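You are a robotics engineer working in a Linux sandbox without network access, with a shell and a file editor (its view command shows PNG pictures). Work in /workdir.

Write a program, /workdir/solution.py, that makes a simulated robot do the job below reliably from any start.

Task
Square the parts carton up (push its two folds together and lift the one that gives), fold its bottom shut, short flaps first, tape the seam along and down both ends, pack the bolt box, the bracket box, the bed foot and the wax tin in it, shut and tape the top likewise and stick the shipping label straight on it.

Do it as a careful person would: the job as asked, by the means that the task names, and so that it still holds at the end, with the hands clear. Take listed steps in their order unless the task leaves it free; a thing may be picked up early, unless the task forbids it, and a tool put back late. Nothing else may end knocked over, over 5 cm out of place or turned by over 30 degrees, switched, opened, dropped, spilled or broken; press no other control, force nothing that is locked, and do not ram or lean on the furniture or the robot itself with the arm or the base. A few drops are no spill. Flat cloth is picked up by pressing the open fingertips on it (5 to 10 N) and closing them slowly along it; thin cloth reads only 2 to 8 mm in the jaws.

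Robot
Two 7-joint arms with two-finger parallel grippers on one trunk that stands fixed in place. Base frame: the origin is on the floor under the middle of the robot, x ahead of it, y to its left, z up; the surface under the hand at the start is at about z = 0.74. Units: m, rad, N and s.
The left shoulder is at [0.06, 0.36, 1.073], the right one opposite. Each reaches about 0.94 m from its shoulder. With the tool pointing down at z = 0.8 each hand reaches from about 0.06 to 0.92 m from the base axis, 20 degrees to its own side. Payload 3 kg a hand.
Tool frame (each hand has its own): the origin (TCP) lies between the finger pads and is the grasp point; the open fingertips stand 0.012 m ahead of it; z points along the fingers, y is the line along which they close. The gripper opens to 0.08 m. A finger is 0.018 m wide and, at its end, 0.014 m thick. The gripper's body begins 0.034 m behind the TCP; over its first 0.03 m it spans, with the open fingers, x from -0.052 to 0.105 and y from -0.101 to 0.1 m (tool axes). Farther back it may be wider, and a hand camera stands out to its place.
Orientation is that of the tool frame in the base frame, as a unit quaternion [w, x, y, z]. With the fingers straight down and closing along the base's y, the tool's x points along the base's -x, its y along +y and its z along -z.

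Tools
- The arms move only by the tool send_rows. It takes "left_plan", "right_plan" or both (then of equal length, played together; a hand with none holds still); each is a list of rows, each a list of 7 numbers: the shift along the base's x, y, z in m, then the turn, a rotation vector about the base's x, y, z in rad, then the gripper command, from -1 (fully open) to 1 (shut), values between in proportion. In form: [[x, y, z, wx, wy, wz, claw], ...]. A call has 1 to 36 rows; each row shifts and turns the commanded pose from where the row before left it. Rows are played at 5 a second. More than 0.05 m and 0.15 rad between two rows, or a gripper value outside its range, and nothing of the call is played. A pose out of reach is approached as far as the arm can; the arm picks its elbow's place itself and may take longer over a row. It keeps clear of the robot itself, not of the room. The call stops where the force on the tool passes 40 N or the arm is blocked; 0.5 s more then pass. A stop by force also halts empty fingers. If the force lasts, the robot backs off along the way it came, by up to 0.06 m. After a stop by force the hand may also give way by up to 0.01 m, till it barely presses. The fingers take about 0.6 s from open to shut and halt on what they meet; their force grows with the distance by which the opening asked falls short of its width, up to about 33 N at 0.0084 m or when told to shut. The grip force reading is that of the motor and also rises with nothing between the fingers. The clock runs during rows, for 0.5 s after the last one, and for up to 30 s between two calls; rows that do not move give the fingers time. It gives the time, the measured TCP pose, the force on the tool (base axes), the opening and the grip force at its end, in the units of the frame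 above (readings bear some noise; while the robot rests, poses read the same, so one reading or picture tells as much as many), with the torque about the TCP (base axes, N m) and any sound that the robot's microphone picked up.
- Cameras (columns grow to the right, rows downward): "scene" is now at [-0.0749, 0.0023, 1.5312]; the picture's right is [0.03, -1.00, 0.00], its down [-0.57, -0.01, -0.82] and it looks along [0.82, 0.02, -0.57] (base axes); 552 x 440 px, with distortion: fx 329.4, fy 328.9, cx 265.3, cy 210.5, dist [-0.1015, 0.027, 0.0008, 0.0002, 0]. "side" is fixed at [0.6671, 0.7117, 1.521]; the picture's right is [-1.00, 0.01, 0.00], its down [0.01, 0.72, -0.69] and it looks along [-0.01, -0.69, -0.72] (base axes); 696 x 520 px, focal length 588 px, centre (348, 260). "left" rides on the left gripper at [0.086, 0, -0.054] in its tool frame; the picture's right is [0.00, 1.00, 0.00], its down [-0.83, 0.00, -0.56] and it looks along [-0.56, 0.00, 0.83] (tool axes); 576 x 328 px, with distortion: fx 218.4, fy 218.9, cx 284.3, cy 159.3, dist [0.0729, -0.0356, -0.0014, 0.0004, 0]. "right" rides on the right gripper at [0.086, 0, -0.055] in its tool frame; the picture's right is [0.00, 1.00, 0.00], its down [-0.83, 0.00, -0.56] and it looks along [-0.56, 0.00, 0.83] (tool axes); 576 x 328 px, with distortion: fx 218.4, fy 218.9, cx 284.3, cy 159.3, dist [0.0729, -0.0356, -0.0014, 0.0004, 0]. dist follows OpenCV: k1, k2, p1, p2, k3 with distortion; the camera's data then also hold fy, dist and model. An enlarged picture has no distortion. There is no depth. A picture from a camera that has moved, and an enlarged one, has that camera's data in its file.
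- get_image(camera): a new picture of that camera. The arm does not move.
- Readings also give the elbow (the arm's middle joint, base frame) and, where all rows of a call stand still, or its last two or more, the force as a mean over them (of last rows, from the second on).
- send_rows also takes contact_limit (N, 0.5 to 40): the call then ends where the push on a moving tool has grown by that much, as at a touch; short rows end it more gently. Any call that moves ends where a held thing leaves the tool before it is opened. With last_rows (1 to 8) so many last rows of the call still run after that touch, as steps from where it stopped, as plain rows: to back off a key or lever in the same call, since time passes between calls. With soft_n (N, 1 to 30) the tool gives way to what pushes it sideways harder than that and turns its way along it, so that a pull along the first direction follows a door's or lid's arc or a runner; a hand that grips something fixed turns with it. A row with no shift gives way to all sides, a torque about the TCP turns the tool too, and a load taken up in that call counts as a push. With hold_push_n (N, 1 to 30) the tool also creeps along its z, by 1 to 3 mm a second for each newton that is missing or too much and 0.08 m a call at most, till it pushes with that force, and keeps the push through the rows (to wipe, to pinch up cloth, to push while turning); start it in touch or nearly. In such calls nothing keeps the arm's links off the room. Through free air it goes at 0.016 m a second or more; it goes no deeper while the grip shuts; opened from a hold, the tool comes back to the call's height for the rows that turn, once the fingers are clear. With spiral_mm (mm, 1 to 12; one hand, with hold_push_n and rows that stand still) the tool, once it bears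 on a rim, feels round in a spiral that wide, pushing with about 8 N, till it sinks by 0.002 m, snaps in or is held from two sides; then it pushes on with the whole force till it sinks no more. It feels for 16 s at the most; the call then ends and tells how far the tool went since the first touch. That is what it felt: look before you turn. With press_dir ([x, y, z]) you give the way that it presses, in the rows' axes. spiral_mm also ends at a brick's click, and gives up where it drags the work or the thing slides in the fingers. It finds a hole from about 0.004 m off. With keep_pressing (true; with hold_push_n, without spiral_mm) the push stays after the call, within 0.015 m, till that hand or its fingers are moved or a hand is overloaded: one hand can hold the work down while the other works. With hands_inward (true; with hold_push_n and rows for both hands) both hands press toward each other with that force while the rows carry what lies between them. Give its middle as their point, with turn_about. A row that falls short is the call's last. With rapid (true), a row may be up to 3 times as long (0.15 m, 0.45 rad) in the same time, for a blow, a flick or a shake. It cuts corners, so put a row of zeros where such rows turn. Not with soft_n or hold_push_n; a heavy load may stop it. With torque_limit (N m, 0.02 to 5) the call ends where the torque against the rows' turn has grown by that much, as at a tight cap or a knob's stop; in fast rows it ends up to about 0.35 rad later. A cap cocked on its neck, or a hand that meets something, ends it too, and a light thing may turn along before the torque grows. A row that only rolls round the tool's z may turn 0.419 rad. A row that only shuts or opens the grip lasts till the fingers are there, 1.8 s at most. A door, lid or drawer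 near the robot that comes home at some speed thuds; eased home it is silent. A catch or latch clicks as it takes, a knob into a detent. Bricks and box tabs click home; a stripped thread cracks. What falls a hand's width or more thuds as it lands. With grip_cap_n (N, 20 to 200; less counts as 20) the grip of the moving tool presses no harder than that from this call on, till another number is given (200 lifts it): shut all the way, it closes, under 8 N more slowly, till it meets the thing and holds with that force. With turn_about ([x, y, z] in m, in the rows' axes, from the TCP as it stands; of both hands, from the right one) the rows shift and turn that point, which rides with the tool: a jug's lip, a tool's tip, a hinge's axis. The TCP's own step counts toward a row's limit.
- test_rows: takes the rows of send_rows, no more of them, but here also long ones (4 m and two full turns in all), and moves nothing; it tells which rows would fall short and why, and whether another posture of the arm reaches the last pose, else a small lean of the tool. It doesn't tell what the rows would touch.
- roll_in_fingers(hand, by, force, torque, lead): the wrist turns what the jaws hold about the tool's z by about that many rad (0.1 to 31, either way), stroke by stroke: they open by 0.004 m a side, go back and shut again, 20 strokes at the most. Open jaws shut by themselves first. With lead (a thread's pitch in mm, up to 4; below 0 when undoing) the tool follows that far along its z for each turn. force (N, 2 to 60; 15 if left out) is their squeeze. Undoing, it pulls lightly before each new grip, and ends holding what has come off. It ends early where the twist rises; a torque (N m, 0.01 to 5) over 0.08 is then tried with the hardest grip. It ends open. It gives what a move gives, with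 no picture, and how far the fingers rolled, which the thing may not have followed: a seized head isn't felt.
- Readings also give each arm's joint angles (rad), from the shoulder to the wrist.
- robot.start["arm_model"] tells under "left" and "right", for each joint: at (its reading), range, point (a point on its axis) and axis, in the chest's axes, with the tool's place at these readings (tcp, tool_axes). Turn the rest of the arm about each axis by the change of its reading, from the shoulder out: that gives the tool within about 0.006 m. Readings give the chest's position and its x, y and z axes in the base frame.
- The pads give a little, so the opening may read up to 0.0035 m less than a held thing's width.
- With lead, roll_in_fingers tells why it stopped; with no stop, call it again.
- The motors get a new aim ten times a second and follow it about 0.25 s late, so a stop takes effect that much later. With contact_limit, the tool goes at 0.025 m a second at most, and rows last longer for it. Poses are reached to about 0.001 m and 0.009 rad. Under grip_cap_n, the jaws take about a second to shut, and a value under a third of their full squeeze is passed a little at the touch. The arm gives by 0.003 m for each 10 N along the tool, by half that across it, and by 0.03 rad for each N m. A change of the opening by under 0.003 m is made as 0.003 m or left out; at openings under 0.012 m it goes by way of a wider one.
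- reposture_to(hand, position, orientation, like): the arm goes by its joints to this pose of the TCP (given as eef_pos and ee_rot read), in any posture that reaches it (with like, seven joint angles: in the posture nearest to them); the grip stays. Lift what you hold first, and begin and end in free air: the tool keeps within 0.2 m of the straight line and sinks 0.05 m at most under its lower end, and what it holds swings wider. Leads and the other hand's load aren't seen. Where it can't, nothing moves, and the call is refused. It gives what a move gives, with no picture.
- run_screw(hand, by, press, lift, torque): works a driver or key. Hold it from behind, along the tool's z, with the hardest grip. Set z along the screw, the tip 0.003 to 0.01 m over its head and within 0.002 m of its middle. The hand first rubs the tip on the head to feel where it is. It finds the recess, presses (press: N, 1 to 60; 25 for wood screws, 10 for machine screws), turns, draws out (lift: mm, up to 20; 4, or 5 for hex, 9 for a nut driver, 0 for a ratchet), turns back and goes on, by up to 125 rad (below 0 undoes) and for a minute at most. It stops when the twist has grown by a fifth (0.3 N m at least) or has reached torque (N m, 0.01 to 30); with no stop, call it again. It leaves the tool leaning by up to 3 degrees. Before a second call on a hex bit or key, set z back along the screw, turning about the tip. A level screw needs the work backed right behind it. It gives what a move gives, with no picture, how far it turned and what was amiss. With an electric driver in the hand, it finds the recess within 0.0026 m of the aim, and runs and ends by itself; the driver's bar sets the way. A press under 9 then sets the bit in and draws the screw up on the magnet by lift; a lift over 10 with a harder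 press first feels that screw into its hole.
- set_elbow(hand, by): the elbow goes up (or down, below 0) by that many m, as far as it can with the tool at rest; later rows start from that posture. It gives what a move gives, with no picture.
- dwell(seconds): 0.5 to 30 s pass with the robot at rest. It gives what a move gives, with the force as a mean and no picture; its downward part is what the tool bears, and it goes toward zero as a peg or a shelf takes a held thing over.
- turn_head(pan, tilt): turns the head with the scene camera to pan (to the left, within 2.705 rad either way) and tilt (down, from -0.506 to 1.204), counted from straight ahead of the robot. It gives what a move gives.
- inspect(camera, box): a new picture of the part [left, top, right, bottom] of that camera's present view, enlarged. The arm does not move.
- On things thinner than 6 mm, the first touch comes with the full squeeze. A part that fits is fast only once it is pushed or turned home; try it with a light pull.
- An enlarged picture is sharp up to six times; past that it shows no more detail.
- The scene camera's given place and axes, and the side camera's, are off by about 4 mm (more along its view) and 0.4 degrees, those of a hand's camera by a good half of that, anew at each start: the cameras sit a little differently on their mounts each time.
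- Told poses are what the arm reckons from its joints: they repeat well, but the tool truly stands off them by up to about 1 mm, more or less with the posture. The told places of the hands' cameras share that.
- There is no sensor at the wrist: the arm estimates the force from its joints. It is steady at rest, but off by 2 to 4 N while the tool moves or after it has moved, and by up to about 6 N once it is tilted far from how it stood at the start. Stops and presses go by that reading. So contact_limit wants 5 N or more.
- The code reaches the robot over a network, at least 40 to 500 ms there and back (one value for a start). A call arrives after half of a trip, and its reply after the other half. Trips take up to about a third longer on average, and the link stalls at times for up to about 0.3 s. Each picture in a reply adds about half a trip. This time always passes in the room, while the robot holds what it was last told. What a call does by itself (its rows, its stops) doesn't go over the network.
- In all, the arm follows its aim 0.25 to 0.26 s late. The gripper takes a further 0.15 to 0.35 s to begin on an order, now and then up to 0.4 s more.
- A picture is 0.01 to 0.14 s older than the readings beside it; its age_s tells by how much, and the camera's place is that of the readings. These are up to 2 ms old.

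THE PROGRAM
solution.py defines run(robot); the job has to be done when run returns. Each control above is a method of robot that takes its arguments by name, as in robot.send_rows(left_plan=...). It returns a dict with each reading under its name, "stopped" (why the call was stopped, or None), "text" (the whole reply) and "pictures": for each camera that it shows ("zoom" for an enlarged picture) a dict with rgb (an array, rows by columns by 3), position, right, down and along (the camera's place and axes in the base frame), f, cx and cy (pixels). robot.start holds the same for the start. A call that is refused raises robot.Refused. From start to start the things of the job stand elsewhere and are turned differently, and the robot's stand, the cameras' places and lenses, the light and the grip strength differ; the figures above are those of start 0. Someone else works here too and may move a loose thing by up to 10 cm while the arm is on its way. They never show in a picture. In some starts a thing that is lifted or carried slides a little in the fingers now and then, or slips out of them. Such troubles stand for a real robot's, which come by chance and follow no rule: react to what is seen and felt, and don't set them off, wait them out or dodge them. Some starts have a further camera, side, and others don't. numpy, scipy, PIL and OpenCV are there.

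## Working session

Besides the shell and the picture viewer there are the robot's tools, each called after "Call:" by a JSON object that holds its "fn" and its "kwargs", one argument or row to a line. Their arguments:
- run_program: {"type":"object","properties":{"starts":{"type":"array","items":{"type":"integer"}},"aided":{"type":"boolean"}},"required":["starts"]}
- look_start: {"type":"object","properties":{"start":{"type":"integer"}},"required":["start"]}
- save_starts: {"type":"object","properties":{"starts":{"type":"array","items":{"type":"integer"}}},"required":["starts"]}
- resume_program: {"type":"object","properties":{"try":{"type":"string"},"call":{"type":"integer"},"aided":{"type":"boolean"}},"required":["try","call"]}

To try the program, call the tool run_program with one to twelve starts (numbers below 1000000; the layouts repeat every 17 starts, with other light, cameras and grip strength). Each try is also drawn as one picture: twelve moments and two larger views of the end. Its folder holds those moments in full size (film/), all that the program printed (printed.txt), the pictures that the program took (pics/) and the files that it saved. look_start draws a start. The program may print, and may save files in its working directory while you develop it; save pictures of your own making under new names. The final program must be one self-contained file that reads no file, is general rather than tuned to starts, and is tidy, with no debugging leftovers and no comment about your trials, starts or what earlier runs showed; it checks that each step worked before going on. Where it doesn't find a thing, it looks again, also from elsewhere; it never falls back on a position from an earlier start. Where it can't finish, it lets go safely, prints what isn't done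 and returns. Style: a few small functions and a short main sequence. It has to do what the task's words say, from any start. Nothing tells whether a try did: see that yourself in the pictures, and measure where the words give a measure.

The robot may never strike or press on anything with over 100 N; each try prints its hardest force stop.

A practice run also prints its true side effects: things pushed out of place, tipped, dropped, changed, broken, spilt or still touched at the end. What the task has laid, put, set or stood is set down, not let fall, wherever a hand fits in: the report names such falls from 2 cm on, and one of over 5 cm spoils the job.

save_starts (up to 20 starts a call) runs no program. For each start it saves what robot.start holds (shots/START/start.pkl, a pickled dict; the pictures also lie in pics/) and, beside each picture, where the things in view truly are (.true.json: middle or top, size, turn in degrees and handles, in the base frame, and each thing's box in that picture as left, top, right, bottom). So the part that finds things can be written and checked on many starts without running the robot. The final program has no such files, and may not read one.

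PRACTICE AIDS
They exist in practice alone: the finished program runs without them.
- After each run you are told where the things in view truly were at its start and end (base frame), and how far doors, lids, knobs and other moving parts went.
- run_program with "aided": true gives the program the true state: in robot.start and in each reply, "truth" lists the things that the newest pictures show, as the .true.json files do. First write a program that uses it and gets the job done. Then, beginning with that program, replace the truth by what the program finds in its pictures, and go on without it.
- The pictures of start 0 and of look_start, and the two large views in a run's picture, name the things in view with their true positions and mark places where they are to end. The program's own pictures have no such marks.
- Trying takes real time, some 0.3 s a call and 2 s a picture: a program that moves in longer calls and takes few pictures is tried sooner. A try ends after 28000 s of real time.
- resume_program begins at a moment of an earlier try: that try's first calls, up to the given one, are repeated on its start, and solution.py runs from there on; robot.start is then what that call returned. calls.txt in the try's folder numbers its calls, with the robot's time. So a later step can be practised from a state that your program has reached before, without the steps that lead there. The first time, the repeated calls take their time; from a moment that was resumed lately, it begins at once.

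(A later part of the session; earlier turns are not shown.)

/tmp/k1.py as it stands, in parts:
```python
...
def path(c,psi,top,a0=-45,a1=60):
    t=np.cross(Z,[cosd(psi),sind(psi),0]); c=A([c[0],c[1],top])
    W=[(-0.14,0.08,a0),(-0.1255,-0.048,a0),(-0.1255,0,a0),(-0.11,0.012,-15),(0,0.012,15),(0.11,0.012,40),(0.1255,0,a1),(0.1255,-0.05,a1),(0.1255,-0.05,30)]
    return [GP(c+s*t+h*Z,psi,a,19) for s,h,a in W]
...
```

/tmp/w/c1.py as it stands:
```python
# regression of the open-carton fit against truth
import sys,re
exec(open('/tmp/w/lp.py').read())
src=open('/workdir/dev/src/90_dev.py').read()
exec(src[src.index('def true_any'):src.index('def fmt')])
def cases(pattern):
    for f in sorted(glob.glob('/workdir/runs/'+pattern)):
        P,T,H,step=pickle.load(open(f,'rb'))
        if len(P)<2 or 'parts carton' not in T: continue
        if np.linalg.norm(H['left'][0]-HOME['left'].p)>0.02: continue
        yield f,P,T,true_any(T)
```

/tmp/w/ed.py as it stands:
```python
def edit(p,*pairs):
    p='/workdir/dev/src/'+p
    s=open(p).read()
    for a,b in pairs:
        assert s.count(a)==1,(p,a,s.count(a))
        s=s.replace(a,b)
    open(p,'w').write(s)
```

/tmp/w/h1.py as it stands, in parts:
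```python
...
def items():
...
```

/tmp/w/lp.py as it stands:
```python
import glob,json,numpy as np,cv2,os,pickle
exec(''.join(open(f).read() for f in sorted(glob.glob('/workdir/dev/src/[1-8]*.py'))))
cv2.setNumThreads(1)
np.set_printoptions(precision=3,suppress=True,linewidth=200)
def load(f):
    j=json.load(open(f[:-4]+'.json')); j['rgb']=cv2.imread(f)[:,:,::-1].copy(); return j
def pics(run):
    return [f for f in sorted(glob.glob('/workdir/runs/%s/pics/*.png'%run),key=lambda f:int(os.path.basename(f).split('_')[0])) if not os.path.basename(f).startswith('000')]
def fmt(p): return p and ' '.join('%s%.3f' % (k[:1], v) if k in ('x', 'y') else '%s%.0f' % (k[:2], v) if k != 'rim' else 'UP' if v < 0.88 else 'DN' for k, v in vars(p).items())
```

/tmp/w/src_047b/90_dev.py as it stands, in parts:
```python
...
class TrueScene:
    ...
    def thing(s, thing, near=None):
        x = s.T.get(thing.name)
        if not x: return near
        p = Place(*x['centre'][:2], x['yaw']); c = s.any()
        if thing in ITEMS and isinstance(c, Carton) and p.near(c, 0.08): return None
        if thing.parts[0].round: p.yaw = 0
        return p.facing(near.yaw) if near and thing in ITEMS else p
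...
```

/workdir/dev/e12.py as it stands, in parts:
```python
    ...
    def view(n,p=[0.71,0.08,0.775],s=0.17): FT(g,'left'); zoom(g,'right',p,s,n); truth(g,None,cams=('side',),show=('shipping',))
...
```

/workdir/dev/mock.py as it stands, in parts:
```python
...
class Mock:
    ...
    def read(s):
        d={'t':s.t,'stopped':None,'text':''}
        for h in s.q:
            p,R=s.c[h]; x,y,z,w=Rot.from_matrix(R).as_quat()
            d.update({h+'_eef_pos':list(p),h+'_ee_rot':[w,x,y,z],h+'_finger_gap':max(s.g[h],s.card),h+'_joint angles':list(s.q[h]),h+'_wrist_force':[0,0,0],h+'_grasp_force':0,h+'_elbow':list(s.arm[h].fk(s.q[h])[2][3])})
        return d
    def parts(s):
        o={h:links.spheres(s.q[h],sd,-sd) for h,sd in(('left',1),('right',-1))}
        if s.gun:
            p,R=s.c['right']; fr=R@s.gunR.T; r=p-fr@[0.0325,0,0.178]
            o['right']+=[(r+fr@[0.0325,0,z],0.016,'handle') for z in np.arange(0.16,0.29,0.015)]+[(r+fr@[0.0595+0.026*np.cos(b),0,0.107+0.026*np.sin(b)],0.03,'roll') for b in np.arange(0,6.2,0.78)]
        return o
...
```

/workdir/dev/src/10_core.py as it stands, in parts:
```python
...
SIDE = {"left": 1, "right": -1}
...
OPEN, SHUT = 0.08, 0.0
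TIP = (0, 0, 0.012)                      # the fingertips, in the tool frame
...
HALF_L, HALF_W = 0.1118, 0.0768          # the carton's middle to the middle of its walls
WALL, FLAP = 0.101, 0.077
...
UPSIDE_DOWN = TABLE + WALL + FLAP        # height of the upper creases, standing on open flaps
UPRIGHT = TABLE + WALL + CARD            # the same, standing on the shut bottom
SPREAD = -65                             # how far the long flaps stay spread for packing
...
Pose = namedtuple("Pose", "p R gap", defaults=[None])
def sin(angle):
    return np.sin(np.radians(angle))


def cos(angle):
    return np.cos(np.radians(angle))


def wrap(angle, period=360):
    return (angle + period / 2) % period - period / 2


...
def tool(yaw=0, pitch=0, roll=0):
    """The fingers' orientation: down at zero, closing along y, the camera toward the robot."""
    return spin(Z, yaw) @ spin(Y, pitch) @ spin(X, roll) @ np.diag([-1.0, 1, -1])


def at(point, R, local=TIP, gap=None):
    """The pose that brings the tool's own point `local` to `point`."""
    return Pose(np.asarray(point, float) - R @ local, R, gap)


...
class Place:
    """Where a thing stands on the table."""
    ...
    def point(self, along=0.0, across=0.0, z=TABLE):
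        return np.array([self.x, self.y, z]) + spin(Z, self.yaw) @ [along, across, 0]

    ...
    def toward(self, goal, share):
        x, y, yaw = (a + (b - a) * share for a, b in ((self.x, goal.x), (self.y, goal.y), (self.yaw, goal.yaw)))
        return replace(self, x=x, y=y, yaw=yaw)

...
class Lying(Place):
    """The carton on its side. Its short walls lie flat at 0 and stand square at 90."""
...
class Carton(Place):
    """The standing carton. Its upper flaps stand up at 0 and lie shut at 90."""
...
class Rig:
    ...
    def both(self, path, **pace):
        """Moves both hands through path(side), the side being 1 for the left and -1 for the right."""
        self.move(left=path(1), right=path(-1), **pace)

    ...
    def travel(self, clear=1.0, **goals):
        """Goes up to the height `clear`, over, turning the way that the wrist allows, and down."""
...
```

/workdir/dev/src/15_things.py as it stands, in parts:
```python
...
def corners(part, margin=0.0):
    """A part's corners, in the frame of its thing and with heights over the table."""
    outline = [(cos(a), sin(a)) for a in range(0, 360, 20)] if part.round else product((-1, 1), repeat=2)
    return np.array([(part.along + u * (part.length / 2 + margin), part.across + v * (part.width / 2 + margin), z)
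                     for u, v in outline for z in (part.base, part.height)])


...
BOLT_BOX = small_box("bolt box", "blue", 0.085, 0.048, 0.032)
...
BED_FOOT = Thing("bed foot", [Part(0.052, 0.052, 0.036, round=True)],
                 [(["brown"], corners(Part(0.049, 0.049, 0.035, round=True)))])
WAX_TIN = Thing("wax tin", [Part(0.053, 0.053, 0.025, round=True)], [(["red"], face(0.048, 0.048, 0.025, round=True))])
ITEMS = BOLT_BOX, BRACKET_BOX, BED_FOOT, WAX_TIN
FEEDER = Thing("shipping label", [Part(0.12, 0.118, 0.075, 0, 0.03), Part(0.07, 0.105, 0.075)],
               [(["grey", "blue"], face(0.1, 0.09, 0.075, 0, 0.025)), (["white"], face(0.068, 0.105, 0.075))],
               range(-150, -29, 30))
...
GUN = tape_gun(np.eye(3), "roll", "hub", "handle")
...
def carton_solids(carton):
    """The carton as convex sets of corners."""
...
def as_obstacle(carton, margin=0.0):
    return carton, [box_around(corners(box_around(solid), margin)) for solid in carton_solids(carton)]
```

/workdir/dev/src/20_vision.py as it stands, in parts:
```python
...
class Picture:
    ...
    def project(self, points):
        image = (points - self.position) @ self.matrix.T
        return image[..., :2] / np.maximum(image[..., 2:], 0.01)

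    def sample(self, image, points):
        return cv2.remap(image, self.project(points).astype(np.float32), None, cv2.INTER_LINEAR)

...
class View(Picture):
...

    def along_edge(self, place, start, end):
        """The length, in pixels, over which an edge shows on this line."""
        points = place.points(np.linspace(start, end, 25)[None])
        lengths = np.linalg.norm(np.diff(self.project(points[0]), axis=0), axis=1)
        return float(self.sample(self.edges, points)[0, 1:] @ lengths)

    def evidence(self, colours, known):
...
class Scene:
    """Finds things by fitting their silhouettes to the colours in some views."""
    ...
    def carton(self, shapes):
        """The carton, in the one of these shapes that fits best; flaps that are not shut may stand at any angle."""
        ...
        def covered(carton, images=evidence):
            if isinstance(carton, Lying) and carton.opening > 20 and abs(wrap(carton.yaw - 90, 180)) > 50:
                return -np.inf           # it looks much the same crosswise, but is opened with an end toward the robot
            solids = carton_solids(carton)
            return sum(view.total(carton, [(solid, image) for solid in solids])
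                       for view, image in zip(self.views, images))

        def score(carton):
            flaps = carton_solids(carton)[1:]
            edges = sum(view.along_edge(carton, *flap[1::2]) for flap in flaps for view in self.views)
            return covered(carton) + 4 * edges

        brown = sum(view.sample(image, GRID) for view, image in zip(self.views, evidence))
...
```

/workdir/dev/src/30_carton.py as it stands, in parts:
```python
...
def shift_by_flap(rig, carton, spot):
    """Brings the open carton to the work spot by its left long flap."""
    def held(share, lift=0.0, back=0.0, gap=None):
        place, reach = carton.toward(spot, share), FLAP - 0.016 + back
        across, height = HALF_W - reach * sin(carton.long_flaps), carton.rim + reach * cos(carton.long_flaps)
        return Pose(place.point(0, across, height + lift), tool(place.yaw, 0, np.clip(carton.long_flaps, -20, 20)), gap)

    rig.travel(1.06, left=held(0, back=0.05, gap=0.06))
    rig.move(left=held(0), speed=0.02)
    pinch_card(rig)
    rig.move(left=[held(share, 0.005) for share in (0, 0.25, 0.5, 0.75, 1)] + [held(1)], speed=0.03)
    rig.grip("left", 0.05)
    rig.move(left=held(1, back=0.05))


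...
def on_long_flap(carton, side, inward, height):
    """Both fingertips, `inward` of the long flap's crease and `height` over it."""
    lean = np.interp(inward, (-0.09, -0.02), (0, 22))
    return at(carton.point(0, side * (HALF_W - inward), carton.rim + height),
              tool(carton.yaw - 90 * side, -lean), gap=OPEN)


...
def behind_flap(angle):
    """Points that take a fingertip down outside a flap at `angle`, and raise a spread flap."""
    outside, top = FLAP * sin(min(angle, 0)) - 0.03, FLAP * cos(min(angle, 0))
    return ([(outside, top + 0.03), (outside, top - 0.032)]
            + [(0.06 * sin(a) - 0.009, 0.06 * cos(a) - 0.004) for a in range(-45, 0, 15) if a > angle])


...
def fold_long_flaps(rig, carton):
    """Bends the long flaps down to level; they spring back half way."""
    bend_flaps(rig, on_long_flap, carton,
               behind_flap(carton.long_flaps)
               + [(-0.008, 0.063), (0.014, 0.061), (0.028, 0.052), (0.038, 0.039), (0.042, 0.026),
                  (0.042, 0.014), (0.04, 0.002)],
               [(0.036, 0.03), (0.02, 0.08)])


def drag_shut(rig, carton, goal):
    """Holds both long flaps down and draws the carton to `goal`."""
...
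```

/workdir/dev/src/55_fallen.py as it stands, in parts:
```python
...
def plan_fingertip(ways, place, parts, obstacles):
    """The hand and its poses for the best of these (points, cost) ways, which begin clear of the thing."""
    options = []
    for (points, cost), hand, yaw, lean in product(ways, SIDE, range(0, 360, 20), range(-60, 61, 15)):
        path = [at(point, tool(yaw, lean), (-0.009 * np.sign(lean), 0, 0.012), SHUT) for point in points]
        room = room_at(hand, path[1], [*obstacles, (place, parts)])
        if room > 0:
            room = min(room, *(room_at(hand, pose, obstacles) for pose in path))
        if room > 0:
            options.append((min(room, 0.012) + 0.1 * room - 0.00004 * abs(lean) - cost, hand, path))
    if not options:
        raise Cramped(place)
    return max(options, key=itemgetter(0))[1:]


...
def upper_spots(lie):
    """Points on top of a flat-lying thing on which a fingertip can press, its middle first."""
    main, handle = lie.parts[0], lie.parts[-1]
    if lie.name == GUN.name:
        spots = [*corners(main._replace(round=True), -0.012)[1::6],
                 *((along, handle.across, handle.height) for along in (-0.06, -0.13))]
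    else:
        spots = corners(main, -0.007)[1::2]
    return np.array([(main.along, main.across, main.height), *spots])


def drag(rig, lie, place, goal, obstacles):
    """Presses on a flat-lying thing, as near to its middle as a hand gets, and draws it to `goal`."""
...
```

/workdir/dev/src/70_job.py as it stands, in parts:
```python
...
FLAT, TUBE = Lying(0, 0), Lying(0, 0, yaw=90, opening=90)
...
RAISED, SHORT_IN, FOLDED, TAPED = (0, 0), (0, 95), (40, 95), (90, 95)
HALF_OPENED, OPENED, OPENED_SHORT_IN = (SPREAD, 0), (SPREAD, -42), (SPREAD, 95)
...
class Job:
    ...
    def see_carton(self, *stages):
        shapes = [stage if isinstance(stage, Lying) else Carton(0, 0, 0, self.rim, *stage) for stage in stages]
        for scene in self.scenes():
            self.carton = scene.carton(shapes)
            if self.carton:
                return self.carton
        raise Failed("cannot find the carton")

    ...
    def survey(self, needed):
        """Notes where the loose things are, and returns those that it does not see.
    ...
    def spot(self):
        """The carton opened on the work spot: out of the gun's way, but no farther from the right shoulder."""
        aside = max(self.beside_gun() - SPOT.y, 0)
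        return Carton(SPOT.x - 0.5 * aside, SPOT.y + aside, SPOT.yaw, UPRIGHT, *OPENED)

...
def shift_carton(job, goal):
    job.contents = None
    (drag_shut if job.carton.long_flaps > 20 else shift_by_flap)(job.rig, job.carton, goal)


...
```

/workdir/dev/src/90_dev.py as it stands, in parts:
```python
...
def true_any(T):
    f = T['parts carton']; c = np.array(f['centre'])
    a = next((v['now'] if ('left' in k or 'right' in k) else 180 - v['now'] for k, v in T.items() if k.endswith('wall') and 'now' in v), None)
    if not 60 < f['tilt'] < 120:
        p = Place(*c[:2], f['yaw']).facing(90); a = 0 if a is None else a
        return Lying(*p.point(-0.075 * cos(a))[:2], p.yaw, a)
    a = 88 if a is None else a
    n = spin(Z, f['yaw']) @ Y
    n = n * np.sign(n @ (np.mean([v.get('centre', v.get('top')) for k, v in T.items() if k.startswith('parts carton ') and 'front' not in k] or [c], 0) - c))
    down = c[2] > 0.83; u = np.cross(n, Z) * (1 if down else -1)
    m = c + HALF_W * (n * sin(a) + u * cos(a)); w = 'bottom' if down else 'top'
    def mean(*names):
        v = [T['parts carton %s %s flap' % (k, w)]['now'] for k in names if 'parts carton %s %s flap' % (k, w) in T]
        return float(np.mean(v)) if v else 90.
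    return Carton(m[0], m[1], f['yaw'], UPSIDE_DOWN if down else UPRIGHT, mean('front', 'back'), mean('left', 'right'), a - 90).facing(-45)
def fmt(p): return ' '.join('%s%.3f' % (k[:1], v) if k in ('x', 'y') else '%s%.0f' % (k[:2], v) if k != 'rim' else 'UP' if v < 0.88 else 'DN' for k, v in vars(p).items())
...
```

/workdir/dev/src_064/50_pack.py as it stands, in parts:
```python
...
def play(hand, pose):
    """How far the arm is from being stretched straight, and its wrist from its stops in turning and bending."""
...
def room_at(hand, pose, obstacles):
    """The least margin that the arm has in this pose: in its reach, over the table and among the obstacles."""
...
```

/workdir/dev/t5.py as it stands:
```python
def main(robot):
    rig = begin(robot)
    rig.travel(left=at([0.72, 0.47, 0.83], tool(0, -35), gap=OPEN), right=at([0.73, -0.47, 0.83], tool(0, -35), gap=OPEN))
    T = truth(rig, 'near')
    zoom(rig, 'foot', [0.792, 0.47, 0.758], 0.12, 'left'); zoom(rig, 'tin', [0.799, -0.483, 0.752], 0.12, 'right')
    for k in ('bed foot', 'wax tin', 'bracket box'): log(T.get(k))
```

```bash
cd /workdir; cp -r dev/src /tmp/w/src_068; python3 - <<'E'
exec(open('/tmp/w/ed.py').read())
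edit('20_vision.py',('''            flaps = carton_solids(carton)[1:]
            edges = sum(view.along_edge(carton, *flap[1::2]) for flap in flaps for view in self.views)
            return covered(carton) + 4 * edges
''','''            flaps = carton_solids(carton)[1:]
            return covered(carton) + 4 * sum(view.edges_around(carton, flap) for flap in flaps for view in self.views)
'''),('''    def along_edge(self, place, start, end):
        """The length, in pixels, over which an edge shows on this line."""
        points = place.points(np.linspace(start, end, 25)[None])
        lengths = np.linalg.norm(np.diff(self.project(points[0]), axis=0), axis=1)
        return float(self.sample(self.edges, points)[0, 1:] @ lengths)
''','''    def edges_around(self, place, flap):
        """The length, in pixels, over which edges show on the four sides of a flap."""
        points = place.points(np.linspace(flap, flap[[1, 3, 0, 2]], 25))
        lengths = np.linalg.norm(np.diff(self.project(points), axis=0), axis=2)
        return float((self.sample(self.edges, points)[1:] * lengths).sum())
'''))
E
grep -n along_edge dev/src/*; cat > /tmp/w/c4.py <<'E'
exec(open('/tmp/w/c1.py').read())
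old={}; exec(''.join(open(f).read() for f in sorted(glob.glob('/tmp/w/src_068/[1-8]*.py'))),old)
ST={'stand':(RAISED,),'shut':(RAISED, SHORT_IN, FOLDED, OPENED, OPENED_SHORT_IN),'tape':(FOLDED,TAPED),'turn':(TAPED,),'spread':(RAISED,HALF_OPENED,OPENED),'packbol':(OPENED,),'packwax':(OPENED,),'label':(TAPED,)}
C=[x for x in cases('064_start5[3-9]/L*.pkl') if isinstance(x[3],Carton) and x[0][:-4].split('_')[-1] in ST]
for f,P,T,c in C[int(sys.argv[1])::2]:
    step=f[:-4].split('_')[-1]; pp=[P['left'],P['right']]
    rim=c.rim if step!='turn' else UPSIDE_DOWN
    a=old['Scene'](pp).carton([old['Carton'](0,0,0,rim,*x) for x in ST[step]]); b=Scene(pp).carton([Carton(0,0,0,rim,*x) for x in ST[step]])
    e=lambda f:'%3.0f,%3.0f,%4.1f l%3.0f s%3.0f'%(1e3*(f.x-c.x),1e3*(f.y-c.y),wrap(f.yaw-c.yaw,180),f.long_flaps-c.long_flaps,f.short_flaps-c.short_flaps) if f else 'none'
    print('%-8s %s %3.0f,%3.0f'%(step,'UP' if c.rim<0.88 else 'DN',c.long_flaps,c.short_flaps),f[23:29],e(a),'|',e(b),flush=True)
E
time (python3 /tmp/w/c4.py 0 > /tmp/o0 & python3 /tmp/w/c4.py 1 > /tmp/o1; wait); cat /tmp/o0 /tmp/o1 | sort > /tmp/o2; python3 - <<'E'
import re,collections,numpy as np
G=collections.defaultdict(list)
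for l in open('/tmp/o2'):
    w=l.split(); n=[float(x) for x in re.findall(r'-?\d+\.?\d*',l[12:20]+l[27:])]
    if len(n)<12: print(l); continue
    G[(w[0],w[1],round(n[0]/40),round(n[1]/60))].append(n[2:])
for k,v in G.items():
    v=np.array(v); f=lambda a:'d mean %.1f max %.1f yaw %.1f l %3.0f..%3.0f s %3.0f..%3.0f'%(np.hypot(a[:,0],a[:,1]).mean(),np.hypot(a[:,0],a[:,1]).max(),abs(a[:,2]).max(),a[:,3].min(),a[:,3].max(),a[:,4].min(),a[:,4].max())
    print(k,len(v),f(v[:,:5]),'|',f(v[:,5:]))
E
```

```text
('label', 'UP', 2, 2) 14 d mean 2.7 max 5.4 yaw 1.8 l  -0.. -0 s   1..  3 | d mean 2.8 max 4.2 yaw 1.4 l  -0.. -0 s   1..  3
('packbol', 'UP', -2, -1) 7 d mean 3.2 max 6.7 yaw 1.2 l  -1..  7 s   0..  4 | d mean 2.8 max 4.1 yaw 1.2 l  -1..  5 s   0..  4
('packwax', 'UP', -2, -1) 8 d mean 3.3 max 5.7 yaw 1.0 l  -1..  7 s  -0..  4 | d mean 3.0 max 4.5 yaw 1.1 l  -1..  7 s   0..  4
('shut', 'DN', 0, 2) 7 d mean 1.7 max 3.2 yaw 1.0 l   1..  3 s -57..  2 | d mean 1.8 max 2.8 yaw 1.0 l   1..  3 s  -2..  2
('shut', 'DN', 1, 2) 7 d mean 2.4 max 4.0 yaw 1.5 l   1..  3 s -14.. 10 | d mean 2.6 max 4.5 yaw 0.9 l   1..  5 s  -5..  4
('shut', 'UP', 1, 2) 7 d mean 2.8 max 5.4 yaw 0.6 l   2..  6 s  -3..  2 | d mean 3.1 max 4.5 yaw 0.8 l   2..  5 s  -3..  2
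('shut', 'UP', -2, 2) 7 d mean 2.4 max 7.8 yaw 1.0 l  -5..  8 s  -1..  2 | d mean 1.8 max 3.0 yaw 1.0 l  -5..  3 s  -3..  3
('spread', 'UP', 0, 0) 7 d mean 2.6 max 5.4 yaw 0.6 l   1..  6 s   2..  4 | d mean 2.6 max 5.4 yaw 1.0 l   1..  6 s   2..  4
('spread', 'UP', -2, 0) 7 d mean 2.5 max 5.8 yaw 1.8 l  -5..  5 s   2..  2 | d mean 2.6 max 5.0 yaw 1.0 l  -3..  5 s   2..  2
('spread', 'UP', -2, -1) 7 d mean 3.4 max 6.7 yaw 1.8 l  -3..  7 s   0..  4 | d mean 3.1 max 5.1 yaw 1.0 l  -1..  7 s   0..  4
('stand', 'DN', 0, 0) 7 d mean 4.5 max 5.7 yaw 2.8 l   0..  4 s   2..  4 | d mean 4.9 max 6.1 yaw 1.2 l   0..  4 s  -0..  4
('tape', 'DN', 2, 2) 12 d mean 2.8 max 5.0 yaw 1.6 l -42.. 62 s   0.. 63 | d mean 2.8 max 5.1 yaw 1.2 l -42.. 16 s  -8..  5
('tape', 'UP', 1, 2) 1 d mean 1.0 max 1.0 yaw 1.5 l   4..  4 s   3..  3 | d mean 5.0 max 5.0 yaw 0.8 l  18.. 18 s   5..  5
('tape', 'UP', 2, 2) 7 d mean 2.2 max 3.6 yaw 1.5 l  -2.. 20 s   2.. 66 | d mean 2.8 max 3.6 yaw 1.0 l  -4.. 20 s  -2.. 11
('turn', 'DN', 2, 2) 7 d mean 2.6 max 6.0 yaw 2.4 l  -0.. -0 s  -1..  1 | d mean 2.4 max 5.1 yaw 1.2 l  -0.. -0 s  -1..  1
('turn', 'UP', 0, 0) 7 d mean 3.3 max 5.4 yaw 1.2 l  89.. 90 s  95.. 95 | d mean 3.1 max 4.0 yaw 1.2 l  89.. 90 s  95.. 95
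real	1m25.554s
user	2m43.387s
sys	0m1.643s
```

```bash
cd /workdir; grep -n "skew\|drag_shut" dev/src/*; sed -n 120,174p dev/src/90_dev.py; cat dev/mk dev/t0.py dev/t20.py; cat > /tmp/w/g2.py <<'E'
exec(open('/tmp/w/lp.py').read())
import time
d='/workdir/runs/068_start224/pics/'
s=Scene([load(d+'028_left.png'),load(d+'029_right.png')])
c=s.carton([FLAT]); print(fmt(c))
pl={}
for t in (GUN,FEEDER,*ITEMS):
    r=s.thing([t],[(c,carton_solids(c))]); print(t.name,r and fmt(r[1])); pl[t.name]=(r[1],t.parts)
pickle.dump((vars(c),{k:vars(v[0]) for k,v in pl.items()}),open('/tmp/w/p224.pkl','wb'))
E
python3 /tmp/w/g2.py
```

```text
dev/src/10_core.py:132:    skew: float = 0.0
dev/src/30_carton.py:179:def drag_shut(rig, carton, goal):
dev/src/50_pack.py:114:    for hand, yaw, askew, lean, shift, roll in product(SIDE, headings, [0] if item.parts[0].round else [0, -15, 15],
dev/src/50_pack.py:116:        pick = on_item(item, place.point(), yaw + askew, lean, shift, roll)
dev/src/50_pack.py:118:                        0.0002 * abs(roll) + 0.0001 * abs(askew) + 0.00002 * abs(lean) + 0.05 * abs(shift)))
dev/src/70_job.py:106:    (drag_shut if job.carton.long_flaps > 20 else shift_by_flap)(job.rig, job.carton, goal)
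dev/src/70_job.py:255:        return drag_shut(rig, carton, job.spot())
dev/src/70_job.py:318:        raise Failed("the label sits askew")
dev/src/90_dev.py:111:for _name in 'tip_over', 'drag', 'hang_and_lay', 'drag_shut':
def see_hold(rig, start, **k):
    h = _see_hold(rig, start, **k); log('   hold al%.1f ac%.1f up%.1f sag%.1f' % (1e3 * h.along, 1e3 * h.across, 1e3 * h.up, h.sag), true_hold(rig), 'gap %.1f m%.2f' % (1e3 * rig.gap('right'), TOP[0])); return h
_lay = lay_tape
def lay_tape(rig, carton, hold):
    _lay(rig, carton, hold)
_press = Rig.press
def _press_logged(self, hand, pose, give, *a):
    d = _press(self, hand, pose, give, *a)
    if a: log('   felt wall %.1f' % (1e3 * d - 11))
    return d
Rig.press = _press_logged
_stick = stick_label
def stick_label(rig, carton):
    rig.pictures(['left']); _stick(rig, carton)
def project(P, pts):
    d = np.asarray(pts, float) - P['position']
    z = d @ P['along']; x = d @ P['right'] / z; y = d @ P['down'] / z
    if P.get('dist') is not None:
        k1, k2, p1, p2, k3 = P['dist']; r2 = x * x + y * y; s = 1 + k1 * r2 + k2 * r2 * r2 + k3 * r2 ** 3
        x, y = x * s + 2 * p1 * x * y + p2 * (r2 + 2 * x * x), y * s + p1 * (r2 + 2 * y * y) + 2 * p2 * x * y
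    return np.stack([P['cx'] + P['f'] * x, P['cy'] + P.get('fy', P['f']) * y], -1)
STEP = ['']
_complete = complete
def complete(job, step):
    STEP[0] = getattr(step, '__name__', None) or 'pack' + step.keywords['item'].name[:3].strip()
    def logged(job):
        try: return step(job)
        except (Snag, job.rig.robot.Refused) as e: log('!  SNAG', type(e).__name__, str(e)[:200]); raise
    _complete(job, logged)
_move_item = move_item
def move_item(job, item, g, *a):
    lean = [np.degrees(np.arcsin(p.R[2, 0])) for p in (g.pick, g.put)]
    log('   grasp %s %s y%d>%d d%d>%d roll%d r%d to %s' % (item.name, g.hand[0], wrist_yaw(g.hand, g.pick.R), wrist_yaw(g.hand, g.put.R), *np.round(lean), np.degrees(np.arcsin(g.pick.R[2, 1])), 1e3 * g.room, g.put.p))
    _move_item(job, item, g, *a)
class Counted:
    def __init__(s, robot): s._r = robot; s.start = robot.start; s.Refused = robot.Refused
    def __getattr__(s, name):
        def call(**k):
            CALLS[0] += 1; return getattr(s._r, name)(**k)
        return call
def prepare(job): pass
def finish(job): pass
def run(robot):
    robot = Counted(robot)
    if 'left_eef_pos' not in robot.start: robot.start = robot.dwell(seconds=0.5)
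    job = Job(robot); rig = job.rig
    for h in SIDE:
        rig.aim[h] = rig.aim[h]._replace(gap=SHUT if rig.state[h + '_grasp_force'] > 10 else min(rig.gap(h), OPEN))
    try:
        prepare(job)
        for _, step in STEPS[FIRST:LAST]: complete(job, step)
        finish(job); log('DONE t=%.0f' % rig.state['t'])
    except Exception as e:
        import traceback; tb = traceback.extract_tb(e.__traceback__)
        log('! EXC', repr(e)[:200], [(f.name, f.lineno) for f in tb][1:])
#!/bin/bash
cd /workdir/dev; cat src/[1-8]*.py src/90_dev.py "$@" > ../solution.py; python3 -m py_compile ../solution.py

FIRST=14
def prepare(job):
    job.rim=UPRIGHT; job.loose=[GUN,FEEDER]
x0.614 y0.010 ya90 op1
red tape gun x0.768 y-0.270 ya10
shipping label x0.854 y0.330 ya-90
bolt box x0.753 y0.483 ya42
bracket box x0.840 y-0.409 ya12
bed foot x0.934 y0.142 ya0
wax tin x0.717 y-0.483 ya0
```

```bash
cd /workdir; cat > /tmp/w/g3.py <<'E'
exec(open('/tmp/w/lp.py').read())
import time
c,pl=pickle.load(open('/tmp/w/p224.pkl','rb')); c=Lying(**c)
TH={t.name:t for t in (GUN,FEEDER,*ITEMS)}
obst=[(Place(**v),TH[k].parts) for k,v in pl.items() if k!='bed foot']+[as_obstacle(c)]
place=Place(**pl['bed foot']); lie=BED_FOOT; goal=replace(place,x=place.x-0.05)
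spots = place.points(upper_spots(lie))
ways = [([spot + 0.04 * Z, spot + 0.016 * Z, spot, spot + share * (goal.point() - place.point())],
         0.15 * np.linalg.norm(spot - spots[0]) - 0.01 * share) for spot, share in product(spots, (1, 0.4))]
t=time.time(); hand,path=plan_fingertip(ways,place,lie.parts,obst); print(time.time()-t)
p=path[2]; print(hand,p.p,p.p+p.R@TIP,'fingers',p.R[:,2],'x',p.R[:,0],'play',play(hand,p),room_at(hand,p,obst), place)
E
python3 /tmp/w/g3.py; python3 - <<'E'
import pickle,glob
P,T,H,s=pickle.load(open(sorted(glob.glob('/workdir/runs/064_start53/L02*'))[0],'rb')); print(T['bed foot']); print(T['wax tin'])
import cv2,numpy as np
a=cv2.imread('/workdir/runs/068_start224/pics/020_left.png')[200:,330:530]; b=cv2.imread('/workdir/runs/068_start224/pics/017_left.png')[120:248,180:380]
cv2.imwrite('/tmp/a.png',cv2.resize(np.hstack([a,b]),None,fx=3,fy=3,interpolation=cv2.INTER_CUBIC))
E
```

```text
2.6120283603668213
left [0.914 0.148 0.791] [0.922 0.148 0.782] fingers [ 0.707 -0.    -0.707] x [ 0.707 -0.     0.707] play 0.014255318277805129 0.014255318277805129 Place(x=np.float64(0.9337500000000005), y=np.float64(0.1420000000000008), yaw=0)
{'name': 'bed foot', 'centre': [0.733, 0.545, 0.758], 'size': [0.052, 0.052, 0.036], 'yaw': 10.0, 'tilt': 0, 'foot_top_z': [0.74, 0.776]}
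{'name': 'wax tin', 'centre': [0.68, -0.401, 0.752], 'size': [0.053, 0.053, 0.025], 'yaw': -62.0, 'tilt': 0, 'foot_top_z': [0.74, 0.765]}
```

View /tmp/a.png

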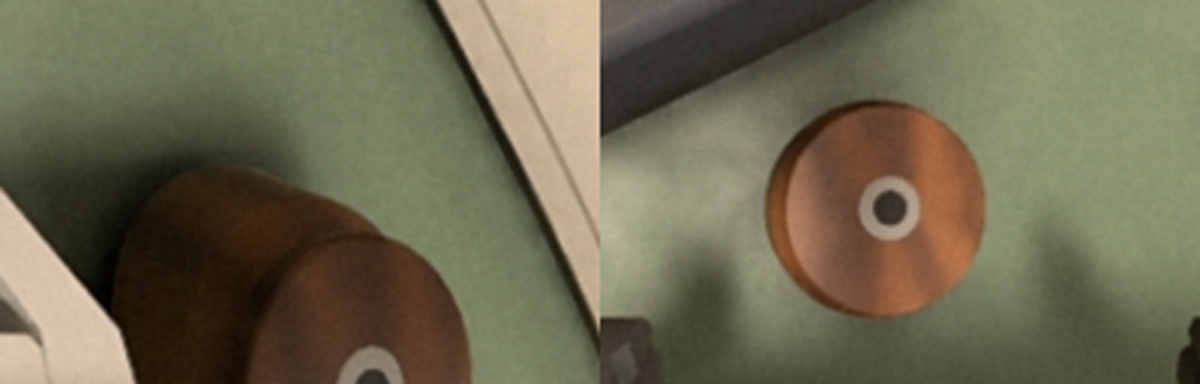

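```bash
cd /workdir; python3 - <<'E'
exec(open('/tmp/w/ed.py').read())
edit('55_fallen.py',('''range(0, 360, 20), range(-60, 61, 15)):''','''range(0, 360, 20), range(-70, 71, 14)):'''),
('''    main, handle = lie.parts[0], lie.parts[-1]
    if lie.name == GUN.name:
        spots = [*corners(main._replace(round=True), -0.012)[1::6],
                 *((along, handle.across, handle.height) for along in (-0.06, -0.13))]
    else:
        spots = corners(main, -0.007)[1::2]
    return np.array([(main.along, main.across, main.height), *spots])
''','''    main, handle = lie.parts[0], lie.parts[-1]
    middle = np.array([main.along, main.across, main.height])
    if lie.name == GUN.name:
        return np.array([middle, *corners(main._replace(round=True), -0.012)[1::6],
                         *((along, handle.across, handle.height) for along in (-0.06, -0.13))])
    return np.vstack([middle, *np.linspace(middle, corners(main, -0.009)[1::2], 4)[1:]])
'''),
('''    ways = [([spot + 0.04 * Z, spot + 0.016 * Z, spot, spot + share * (goal.point() - place.point())],
             0.15 * np.linalg.norm(spot - spots[0]) - 0.01 * share) for spot, share in product(spots, (1, 0.4))]
''','''    outward = np.linalg.norm(spots - spots[0], axis=1)
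    ways = [([spot + 0.04 * Z, spot + 0.016 * Z, spot, spot + share * (goal.point() - place.point())],
             0.025 * off - 0.01 * share) for spot, off in zip(spots, outward / outward.max()) for share in (1, 0.4)]
'''),
('''        path = [at(point, tool(yaw, lean), (-0.009 * np.sign(lean), 0, 0.012), SHUT) for point in points]
''','''        fingers = tool(yaw, lean)
        path = [at(point, fingers, (-0.009 * np.sign(lean), 0, 0.012), SHUT) for point in points]
'''))
edit('30_carton.py',('''def drag_shut(rig, carton, goal):
    """Holds both long flaps down and draws the carton to `goal`."""
    def pressing(side, share, height):
        return on_long_flap(carton.toward(goal, share), side, 0.022, height)

    rig.travel(**{hand: pressing(side, 0, 0.09) for hand, side in SIDE.items()})
    rig.both(lambda side: [pressing(side, share, 0.002) for share in (0, 0.25, 0.5, 0.75, 1)], speed=0.012)
    rig.both(lambda side: pressing(side, 1, 0.09), speed=0.02)
''','''def drag_carton(rig, carton, goal):
    """Draws the carton to `goal`, pressing on its folded long flaps or, if they are spread, on its walls from within."""
    way_in = [(0.022, 0.09), (0.022, 0.002)] if carton.long_flaps > 0 else [(0.03, 0.09), (0.03, -0.014), (0.014, -0.014)]
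    rig.travel(**{hand: on_long_flap(carton, side, *way_in[0]) for hand, side in SIDE.items()})
    rig.both(lambda side: [on_long_flap(carton, side, *point) for point in way_in[1:]]
             + [on_long_flap(carton.toward(goal, share), side, *way_in[-1]) for share in (0.25, 0.5, 0.75, 1)],
             speed=0.012)
    rig.both(lambda side: [on_long_flap(goal, side, *point) for point in way_in[-2::-1]], speed=0.02)
'''),
('''    """Brings the open carton to the work spot by its left long flap."""
    def held(share, lift=0.0, back=0.0, gap=None):
        place, reach = carton.toward(spot, share), FLAP - 0.016 + back
        across, height = HALF_W - reach * sin(carton.long_flaps), carton.rim + reach * cos(carton.long_flaps)
        return Pose(place.point(0, across, height + lift), tool(place.yaw, 0, np.clip(carton.long_flaps, -20, 20)), gap)
''','''    """Brings the carton to the work spot by its left long flap, which stands about upright."""
    def held(share, lift=0.0, back=0.0, gap=None):
        place, reach = carton.toward(spot, share), FLAP - 0.016 + back
        across, height = HALF_W - reach * sin(carton.long_flaps), carton.rim + reach * cos(carton.long_flaps)
        return Pose(place.point(0, across, height + lift), tool(place.yaw, 0, carton.long_flaps), gap)
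'''),
('''    """Points that take a fingertip down outside a flap at `angle`, and raise a spread flap."""
''','''    """Points that take a fingertip down outside a flap at `angle`, and raise a spread flap."""
'''),
('''               behind_flap(carton.long_flaps)
''','''               behind_flap(SPREAD if carton.long_flaps < -15 else carton.long_flaps)
'''))
edit('70_job.py',('(drag_shut if job.carton.long_flaps > 20 else shift_by_flap)','(drag_carton if abs(job.carton.long_flaps) > 20 else shift_by_flap)'),('return drag_shut(rig','return drag_carton(rig'))
edit('10_core.py',('    skew: float = 0.0\n',''))
edit('90_dev.py',("'drag_shut'","'drag_carton'"),("mean('left', 'right'), a - 90)","mean('left', 'right'))"))
E
awk 'length>120{print FILENAME": "FNR": "length}' dev/src/[1-8]*; cat > /tmp/w/g3.py <<'E'
exec(open('/tmp/w/lp.py').read())
import time
c,pl=pickle.load(open('/tmp/w/p224.pkl','rb')); c=Lying(**c)
TH={t.name:t for t in (GUN,FEEDER,*ITEMS)}
obst=[(Place(**v),TH[k].parts) for k,v in pl.items() if k!='bed foot']+[as_obstacle(c)]
class Stop(Exception): pass
_pf=plan_fingertip
def plan_fingertip(*a):
    t=time.time(); hand,path=_pf(*a); p=path[2]
    print('%.1fs'%(time.time()-t),hand,'contact',p.p+p.R@[-0.009*np.sign(-p.R[2,0]*-1),0,0.012]-place.point(),'fingers',p.R[:,2],'x',p.R[:,0],'play %.3f room %.3f'%(play(hand,p),room_at(hand,p,obst)),path[3].p-p.p); raise Stop
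for lie,place in (BED_FOOT,Place(0.934,0.142)),(BED_FOOT,Place(0.951,0.138)),(BED_FOOT,Place(0.96,0.14)),(BOLT_BOX,Place(0.955,0.15,30)),(WAX_TIN,Place(0.94,-0.15)):
    try: drag(None,lie,place,replace(place,x=place.x-0.05),obst)
    except (Stop,Cramped) as e: print(repr(e)[:30])
E
python3 /tmp/w/g3.py
```

```text
dev/src/30_carton.py: 180: 121
dev/src/30_carton.py: 181: 122
6.8s left contact [0.    0.    0.036] fingers [ 0.829 -0.    -0.559] x [ 0.559 -0.     0.829] play 0.000 room 0.000 [-0.05  0.    0.  ]
Stop()
Cramped(Place(x=0.951, y=0.138
Cramped(Place(x=0.96, y=0.14, 
1.4s left contact [-0.037 -0.004  0.032] fingers [ 0.629 -0.229 -0.743] x [-0.698  0.254 -0.669] play 0.009 room 0.009 [-0.05  0.    0.  ]
Stop()
Cramped(Place(x=0.94, y=-0.15,
```

```bash
cd /workdir; python3 - <<'E'
exec(open('/tmp/w/ed.py').read())
edit('30_carton.py',('''    """Draws the carton to `goal`, pressing on its folded long flaps or, if they are spread, on its walls from within."""
    way_in = [(0.022, 0.09), (0.022, 0.002)] if carton.long_flaps > 0 else [(0.03, 0.09), (0.03, -0.014), (0.014, -0.014)]
''','''    """Draws the carton to `goal`, pressing on its folded long flaps, or on its walls from within."""
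    way_in = ([(0.022, 0.09), (0.022, 0.002)] if carton.long_flaps > 0 else
              [(0.03, 0.09), (0.03, -0.014), (0.014, -0.014)])
'''))
E
cat > dev/t30.py <<'E'

FIRST=1; LAST=2
E
cat > dev/t31.py <<'E'

FIRST=12; LAST=13
def prepare(job):
    job.rim=UPRIGHT; job.loose=[GUN,FEEDER]
    job.see_carton(OPENED); job.survey([GUN])
    for goal in (job.spot(), replace(job.spot(),x=0.68,y=0.14), replace(job.spot(),x=0.70,y=0.06,yaw=-55)):
        log('goal',fmt(goal)); shift_carton(job,goal); job.see_carton(OPENED)
E
dev/mk t30.py
```

```text
(no output)
```

Call:
{"fn": "resume_program", "kwargs": {
  "try": "068_start224",
  "call": 22,
  "aided": true
}}

```text
start 224: the program ran to its end; ended at 107 s after 24 calls; force stops 0; side effects: none; picture: runs/069_start224/film.png
truly, at the start (base frame, m): parts carton middle [0.715, 0.095, 0.742], turned -90.0 degrees; bolt box middle [0.756, 0.483, 0.756], turned 42.0 degrees; parts carton inside top [0.67, 0.095, 0.818], turned -90.0 degrees; bracket box middle [0.839, -0.41, 0.757], turned 16.0 degrees; bed foot middle [0.892, 0.223, 0.758], turned 115.0 degrees; wax tin middle [0.715, -0.484, 0.752], turned 119.0 degrees; shipping label middle [0.856, 0.33, 0.815], turned -90.0 degrees; parts carton back bottom flap middle [0.626, -0.055, 0.751], turned to 0.0 degrees (shut 90.0, open 0.0); parts carton back wall middle [0.715, -0.055, 0.751], turned to 178.0 degrees (shut 90.0, open 0.0); red tape gun middle [0.764, -0.271, 0.769], turned 10.0 degrees; parts carton back top flap middle [0.804, -0.055, 0.751], turned to 0.0 degrees (shut 90.0, open 0.0); parts carton front bottom flap middle [0.626, 0.095, 0.742], turned to 0.0 degrees (shut 90.0, open 0.0); parts carton left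 bottom flap middle [0.63, 0.13, 0.748], turned to 0.0 degrees (shut 90.0, open 0.0)
truly, at the end (base frame, m): parts carton middle [0.616, 0.085, 0.742], turned -91.0 degrees; bolt box middle [0.756, 0.483, 0.756], turned 42.0 degrees; parts carton inside top [0.571, 0.086, 0.818], turned -91.0 degrees; bracket box middle [0.839, -0.41, 0.757], turned 16.0 degrees; bed foot middle [0.658, 0.343, 0.758], turned -158.0 degrees; wax tin middle [0.715, -0.484, 0.752], turned 119.0 degrees; shipping label middle [0.856, 0.33, 0.815], turned -90.0 degrees
truly, parts that move: parts carton back bottom flap turns from 90 (shut) to 0 (open) degrees: 0 at the start, 0 to 0 on the way, 0 at the end; parts carton back wall turns from 90 (shut) to 0 (open) degrees: 178 at the start, 178 to 178 on the way, 178 at the end; parts carton back top flap turns from 90 (shut) to 0 (open) degrees: 0 at the start, 0 to 0 on the way, 0 at the end; parts carton front bottom flap turns from 90 (shut) to 0 (open) degrees: 0 at the start, 0 to 0.3 on the way, 0.3 at the end; parts carton left bottom flap turns from 90 (shut) to 0 (open) degrees: 0 at the start, 0 to 0 on the way, 0 at the end; parts carton left wall turns from 90 (shut) to 0 (open) degrees: 2 at the start, 2 to 2 on the way, 2 at the end; parts carton left top flap turns from 90 (shut) to 0 (open) degrees: 0 at the start, 0 to 0 on the way, 0 at the end; parts carton front top flap turns from 90 (shut) to 0 (open) degrees: 0 at the start, 0 to 0 on the way, -0 at the end
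```

```bash
cd /workdir; cat runs/069_start224/log.txt | cut -c1-170; dev/mk t31.py
```

```text
 43.8 #3 L01 gather x0.615 y0.010 ya89 op0
   saw op1 e-1,-0,1.0
!  drag x0.938 y0.142 ya0 x0.888 y0.142 ya0
. 65.1 #6 drag/pr l F-1,4,8 e0,-1,5 g0.0
 74.3 #10 L02 gather x0.615 y0.010 ya89 op0 | bed foot 0.888,0.143,0.758 y112 t0
   saw op1 e-1,-0,1.0
   grasp bed foot l y-180>-90 d40>40 roll0 r26 to [0.66  0.34  0.776]
 85.0 #12 L03 gather* x0.615 y0.010 ya89 op2
   near bed foot moved 0,0,0 e-0.5,-1.0,0.0
. 88.9 #14 grip_item/gr l F1,2,1 e-2,-0,-2 g49.0
 88.9 #15 L04 gather* x0.615 y0.010 ya89 op2
   near bed foot moved 2,-1,0 e1.0,-1.7,0.0
. 90.3 #16 carry l F0,2,-1 e-2,0,-3 g49.0
. 99.9 #20 carry/gr l F-2,0,3 e0,0,0 g70.0
106.1 #24 L05 gather x0.615 y0.010 ya89 op0 | bed foot 0.658,0.343,0.758 y-158 t0
   saw op0 e0,-0,1.0
DONE t=106
```

Call:
{"fn": "resume_program", "kwargs": {
  "try": "068_start220",
  "call": 257,
  "aided": true
}}

```text
start 220: the program ran to its end; ended at 698 s after 41 calls; force stops 0; side effects: none; picture: runs/070_start220/film.png
truly, at the start (base frame, m): parts carton middle [0.703, 0.078, 0.742], turned -104.0 degrees; bolt box middle [0.63, 0.309, 0.756], turned -1.0 degrees; parts carton inside top [0.659, 0.089, 0.818], turned -104.0 degrees; bracket box middle [0.932, -0.466, 0.757], turned 107.0 degrees; bed foot middle [0.684, 0.436, 0.758], turned -20.0 degrees; wax tin middle [0.618, -0.452, 0.752], turned 54.0 degrees; shipping label middle [0.843, 0.324, 0.815], turned -125.0 degrees; parts carton left bottom flap middle [0.629, 0.133, 0.748], turned to 0.0 degrees (shut 90.0, open 0.0); parts carton front bottom flap middle [0.616, 0.1, 0.742], turned to 0.0 degrees (shut 90.0, open 0.0); parts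 carton left wall middle [0.711, 0.112, 0.748], turned to 2.0 degrees (shut 90.0, open 0.0); parts carton back bottom flap middle [0.58, -0.046, 0.751], turned to 0.0 degrees (shut 90.0, open 0.0); parts carton back wall middle [0.666, -0.067, 0.751], turned to 178.0 degrees (shut 90.0, open 0.0); label feeder middle [0.868, 0.306, 0.777], turned -125.0 degrees; parts carton left top flap middle [0.793, 0.092, 0.748], turned to 0.0 degrees (shut 90.0, open 0.0); parts carton back top flap middle [0.753, -0.089, 0.751], turned to 0.0 degrees (shut 90.0, open 0.0); parts carton front top flap middle [0.789, 0.057, 0.742], turned to 0.0 degrees (shut 90.0, open 0.0)
truly, at the end (base frame, m): parts carton middle [0.607, -0.012, 0.792], turned 134.0 degrees; bolt box middle [0.682, 0.067, 0.759], turned -136.0 degrees; parts carton inside top [0.662, 0.041, 0.748], turned 134.0 degrees; bracket box middle [0.679, 0.063, 0.792], turned -136.0 degrees; bed foot middle [0.629, 0.014, 0.761], turned -35.0 degrees; wax tin middle [0.629, 0.014, 0.792], turned 54.0 degrees; shipping label middle [0.843, 0.324, 0.815], turned -125.0 degrees; parts carton front top flap middle [0.625, 0.005, 0.872], turned to 41.0 degrees (shut 90.0, open 0.0); parts carton back top flap middle [0.696, 0.082, 0.872], turned to 40.0 degrees (shut 90.0, open 0.0); parts carton right top flap middle [0.609, 0.097, 0.837], turned to 93.1 degrees (shut 90.0, open 0.0); parts carton left top flap middle [0.711, -0.01, 0.838], turned to 90.9 degrees (shut 90.0, open 0.0); parts carton right wall middle [0.582, 0.123, 0.792], turned to 87.9 degrees (shut 90.0, open 0.0)
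truly, parts that move: parts carton left bottom flap turns from 90 (shut) to 0 (open) degrees: 0 at the start, 0 to 153.2 on the way, 89.8 at the end; parts carton front bottom flap turns from 90 (shut) to 0 (open) degrees: 0 at the start, -1.5 to 90.4 on the way, 90 at the end; parts carton left wall turns from 90 (shut) to 0 (open) degrees: 2 at the start, 2 to 135.1 on the way, 87.9 at the end; parts carton back bottom flap turns from 90 (shut) to 0 (open) degrees: 0 at the start, -2.3 to 90.6 on the way, 90 at the end; parts carton back wall turns from 90 (shut) to 0 (open) degrees: 178 at the start, 45 to 178 on the way, 92.1 at the end; parts carton left top flap turns from 90 (shut) to 0 (open) degrees: 0 at the start, -76.1 to 158.6 on the way, 90.9 at the end; parts carton back top flap turns from 90 (shut) to 0 (open) degrees: 0 at the start, -114.9 to 90.4 on the way, 40 at the end; parts carton front top flap turns from 90 (shut) to 0 (open) degrees: 0 at the start, -112.1 to 90.3 on the way, 41 at the end
```

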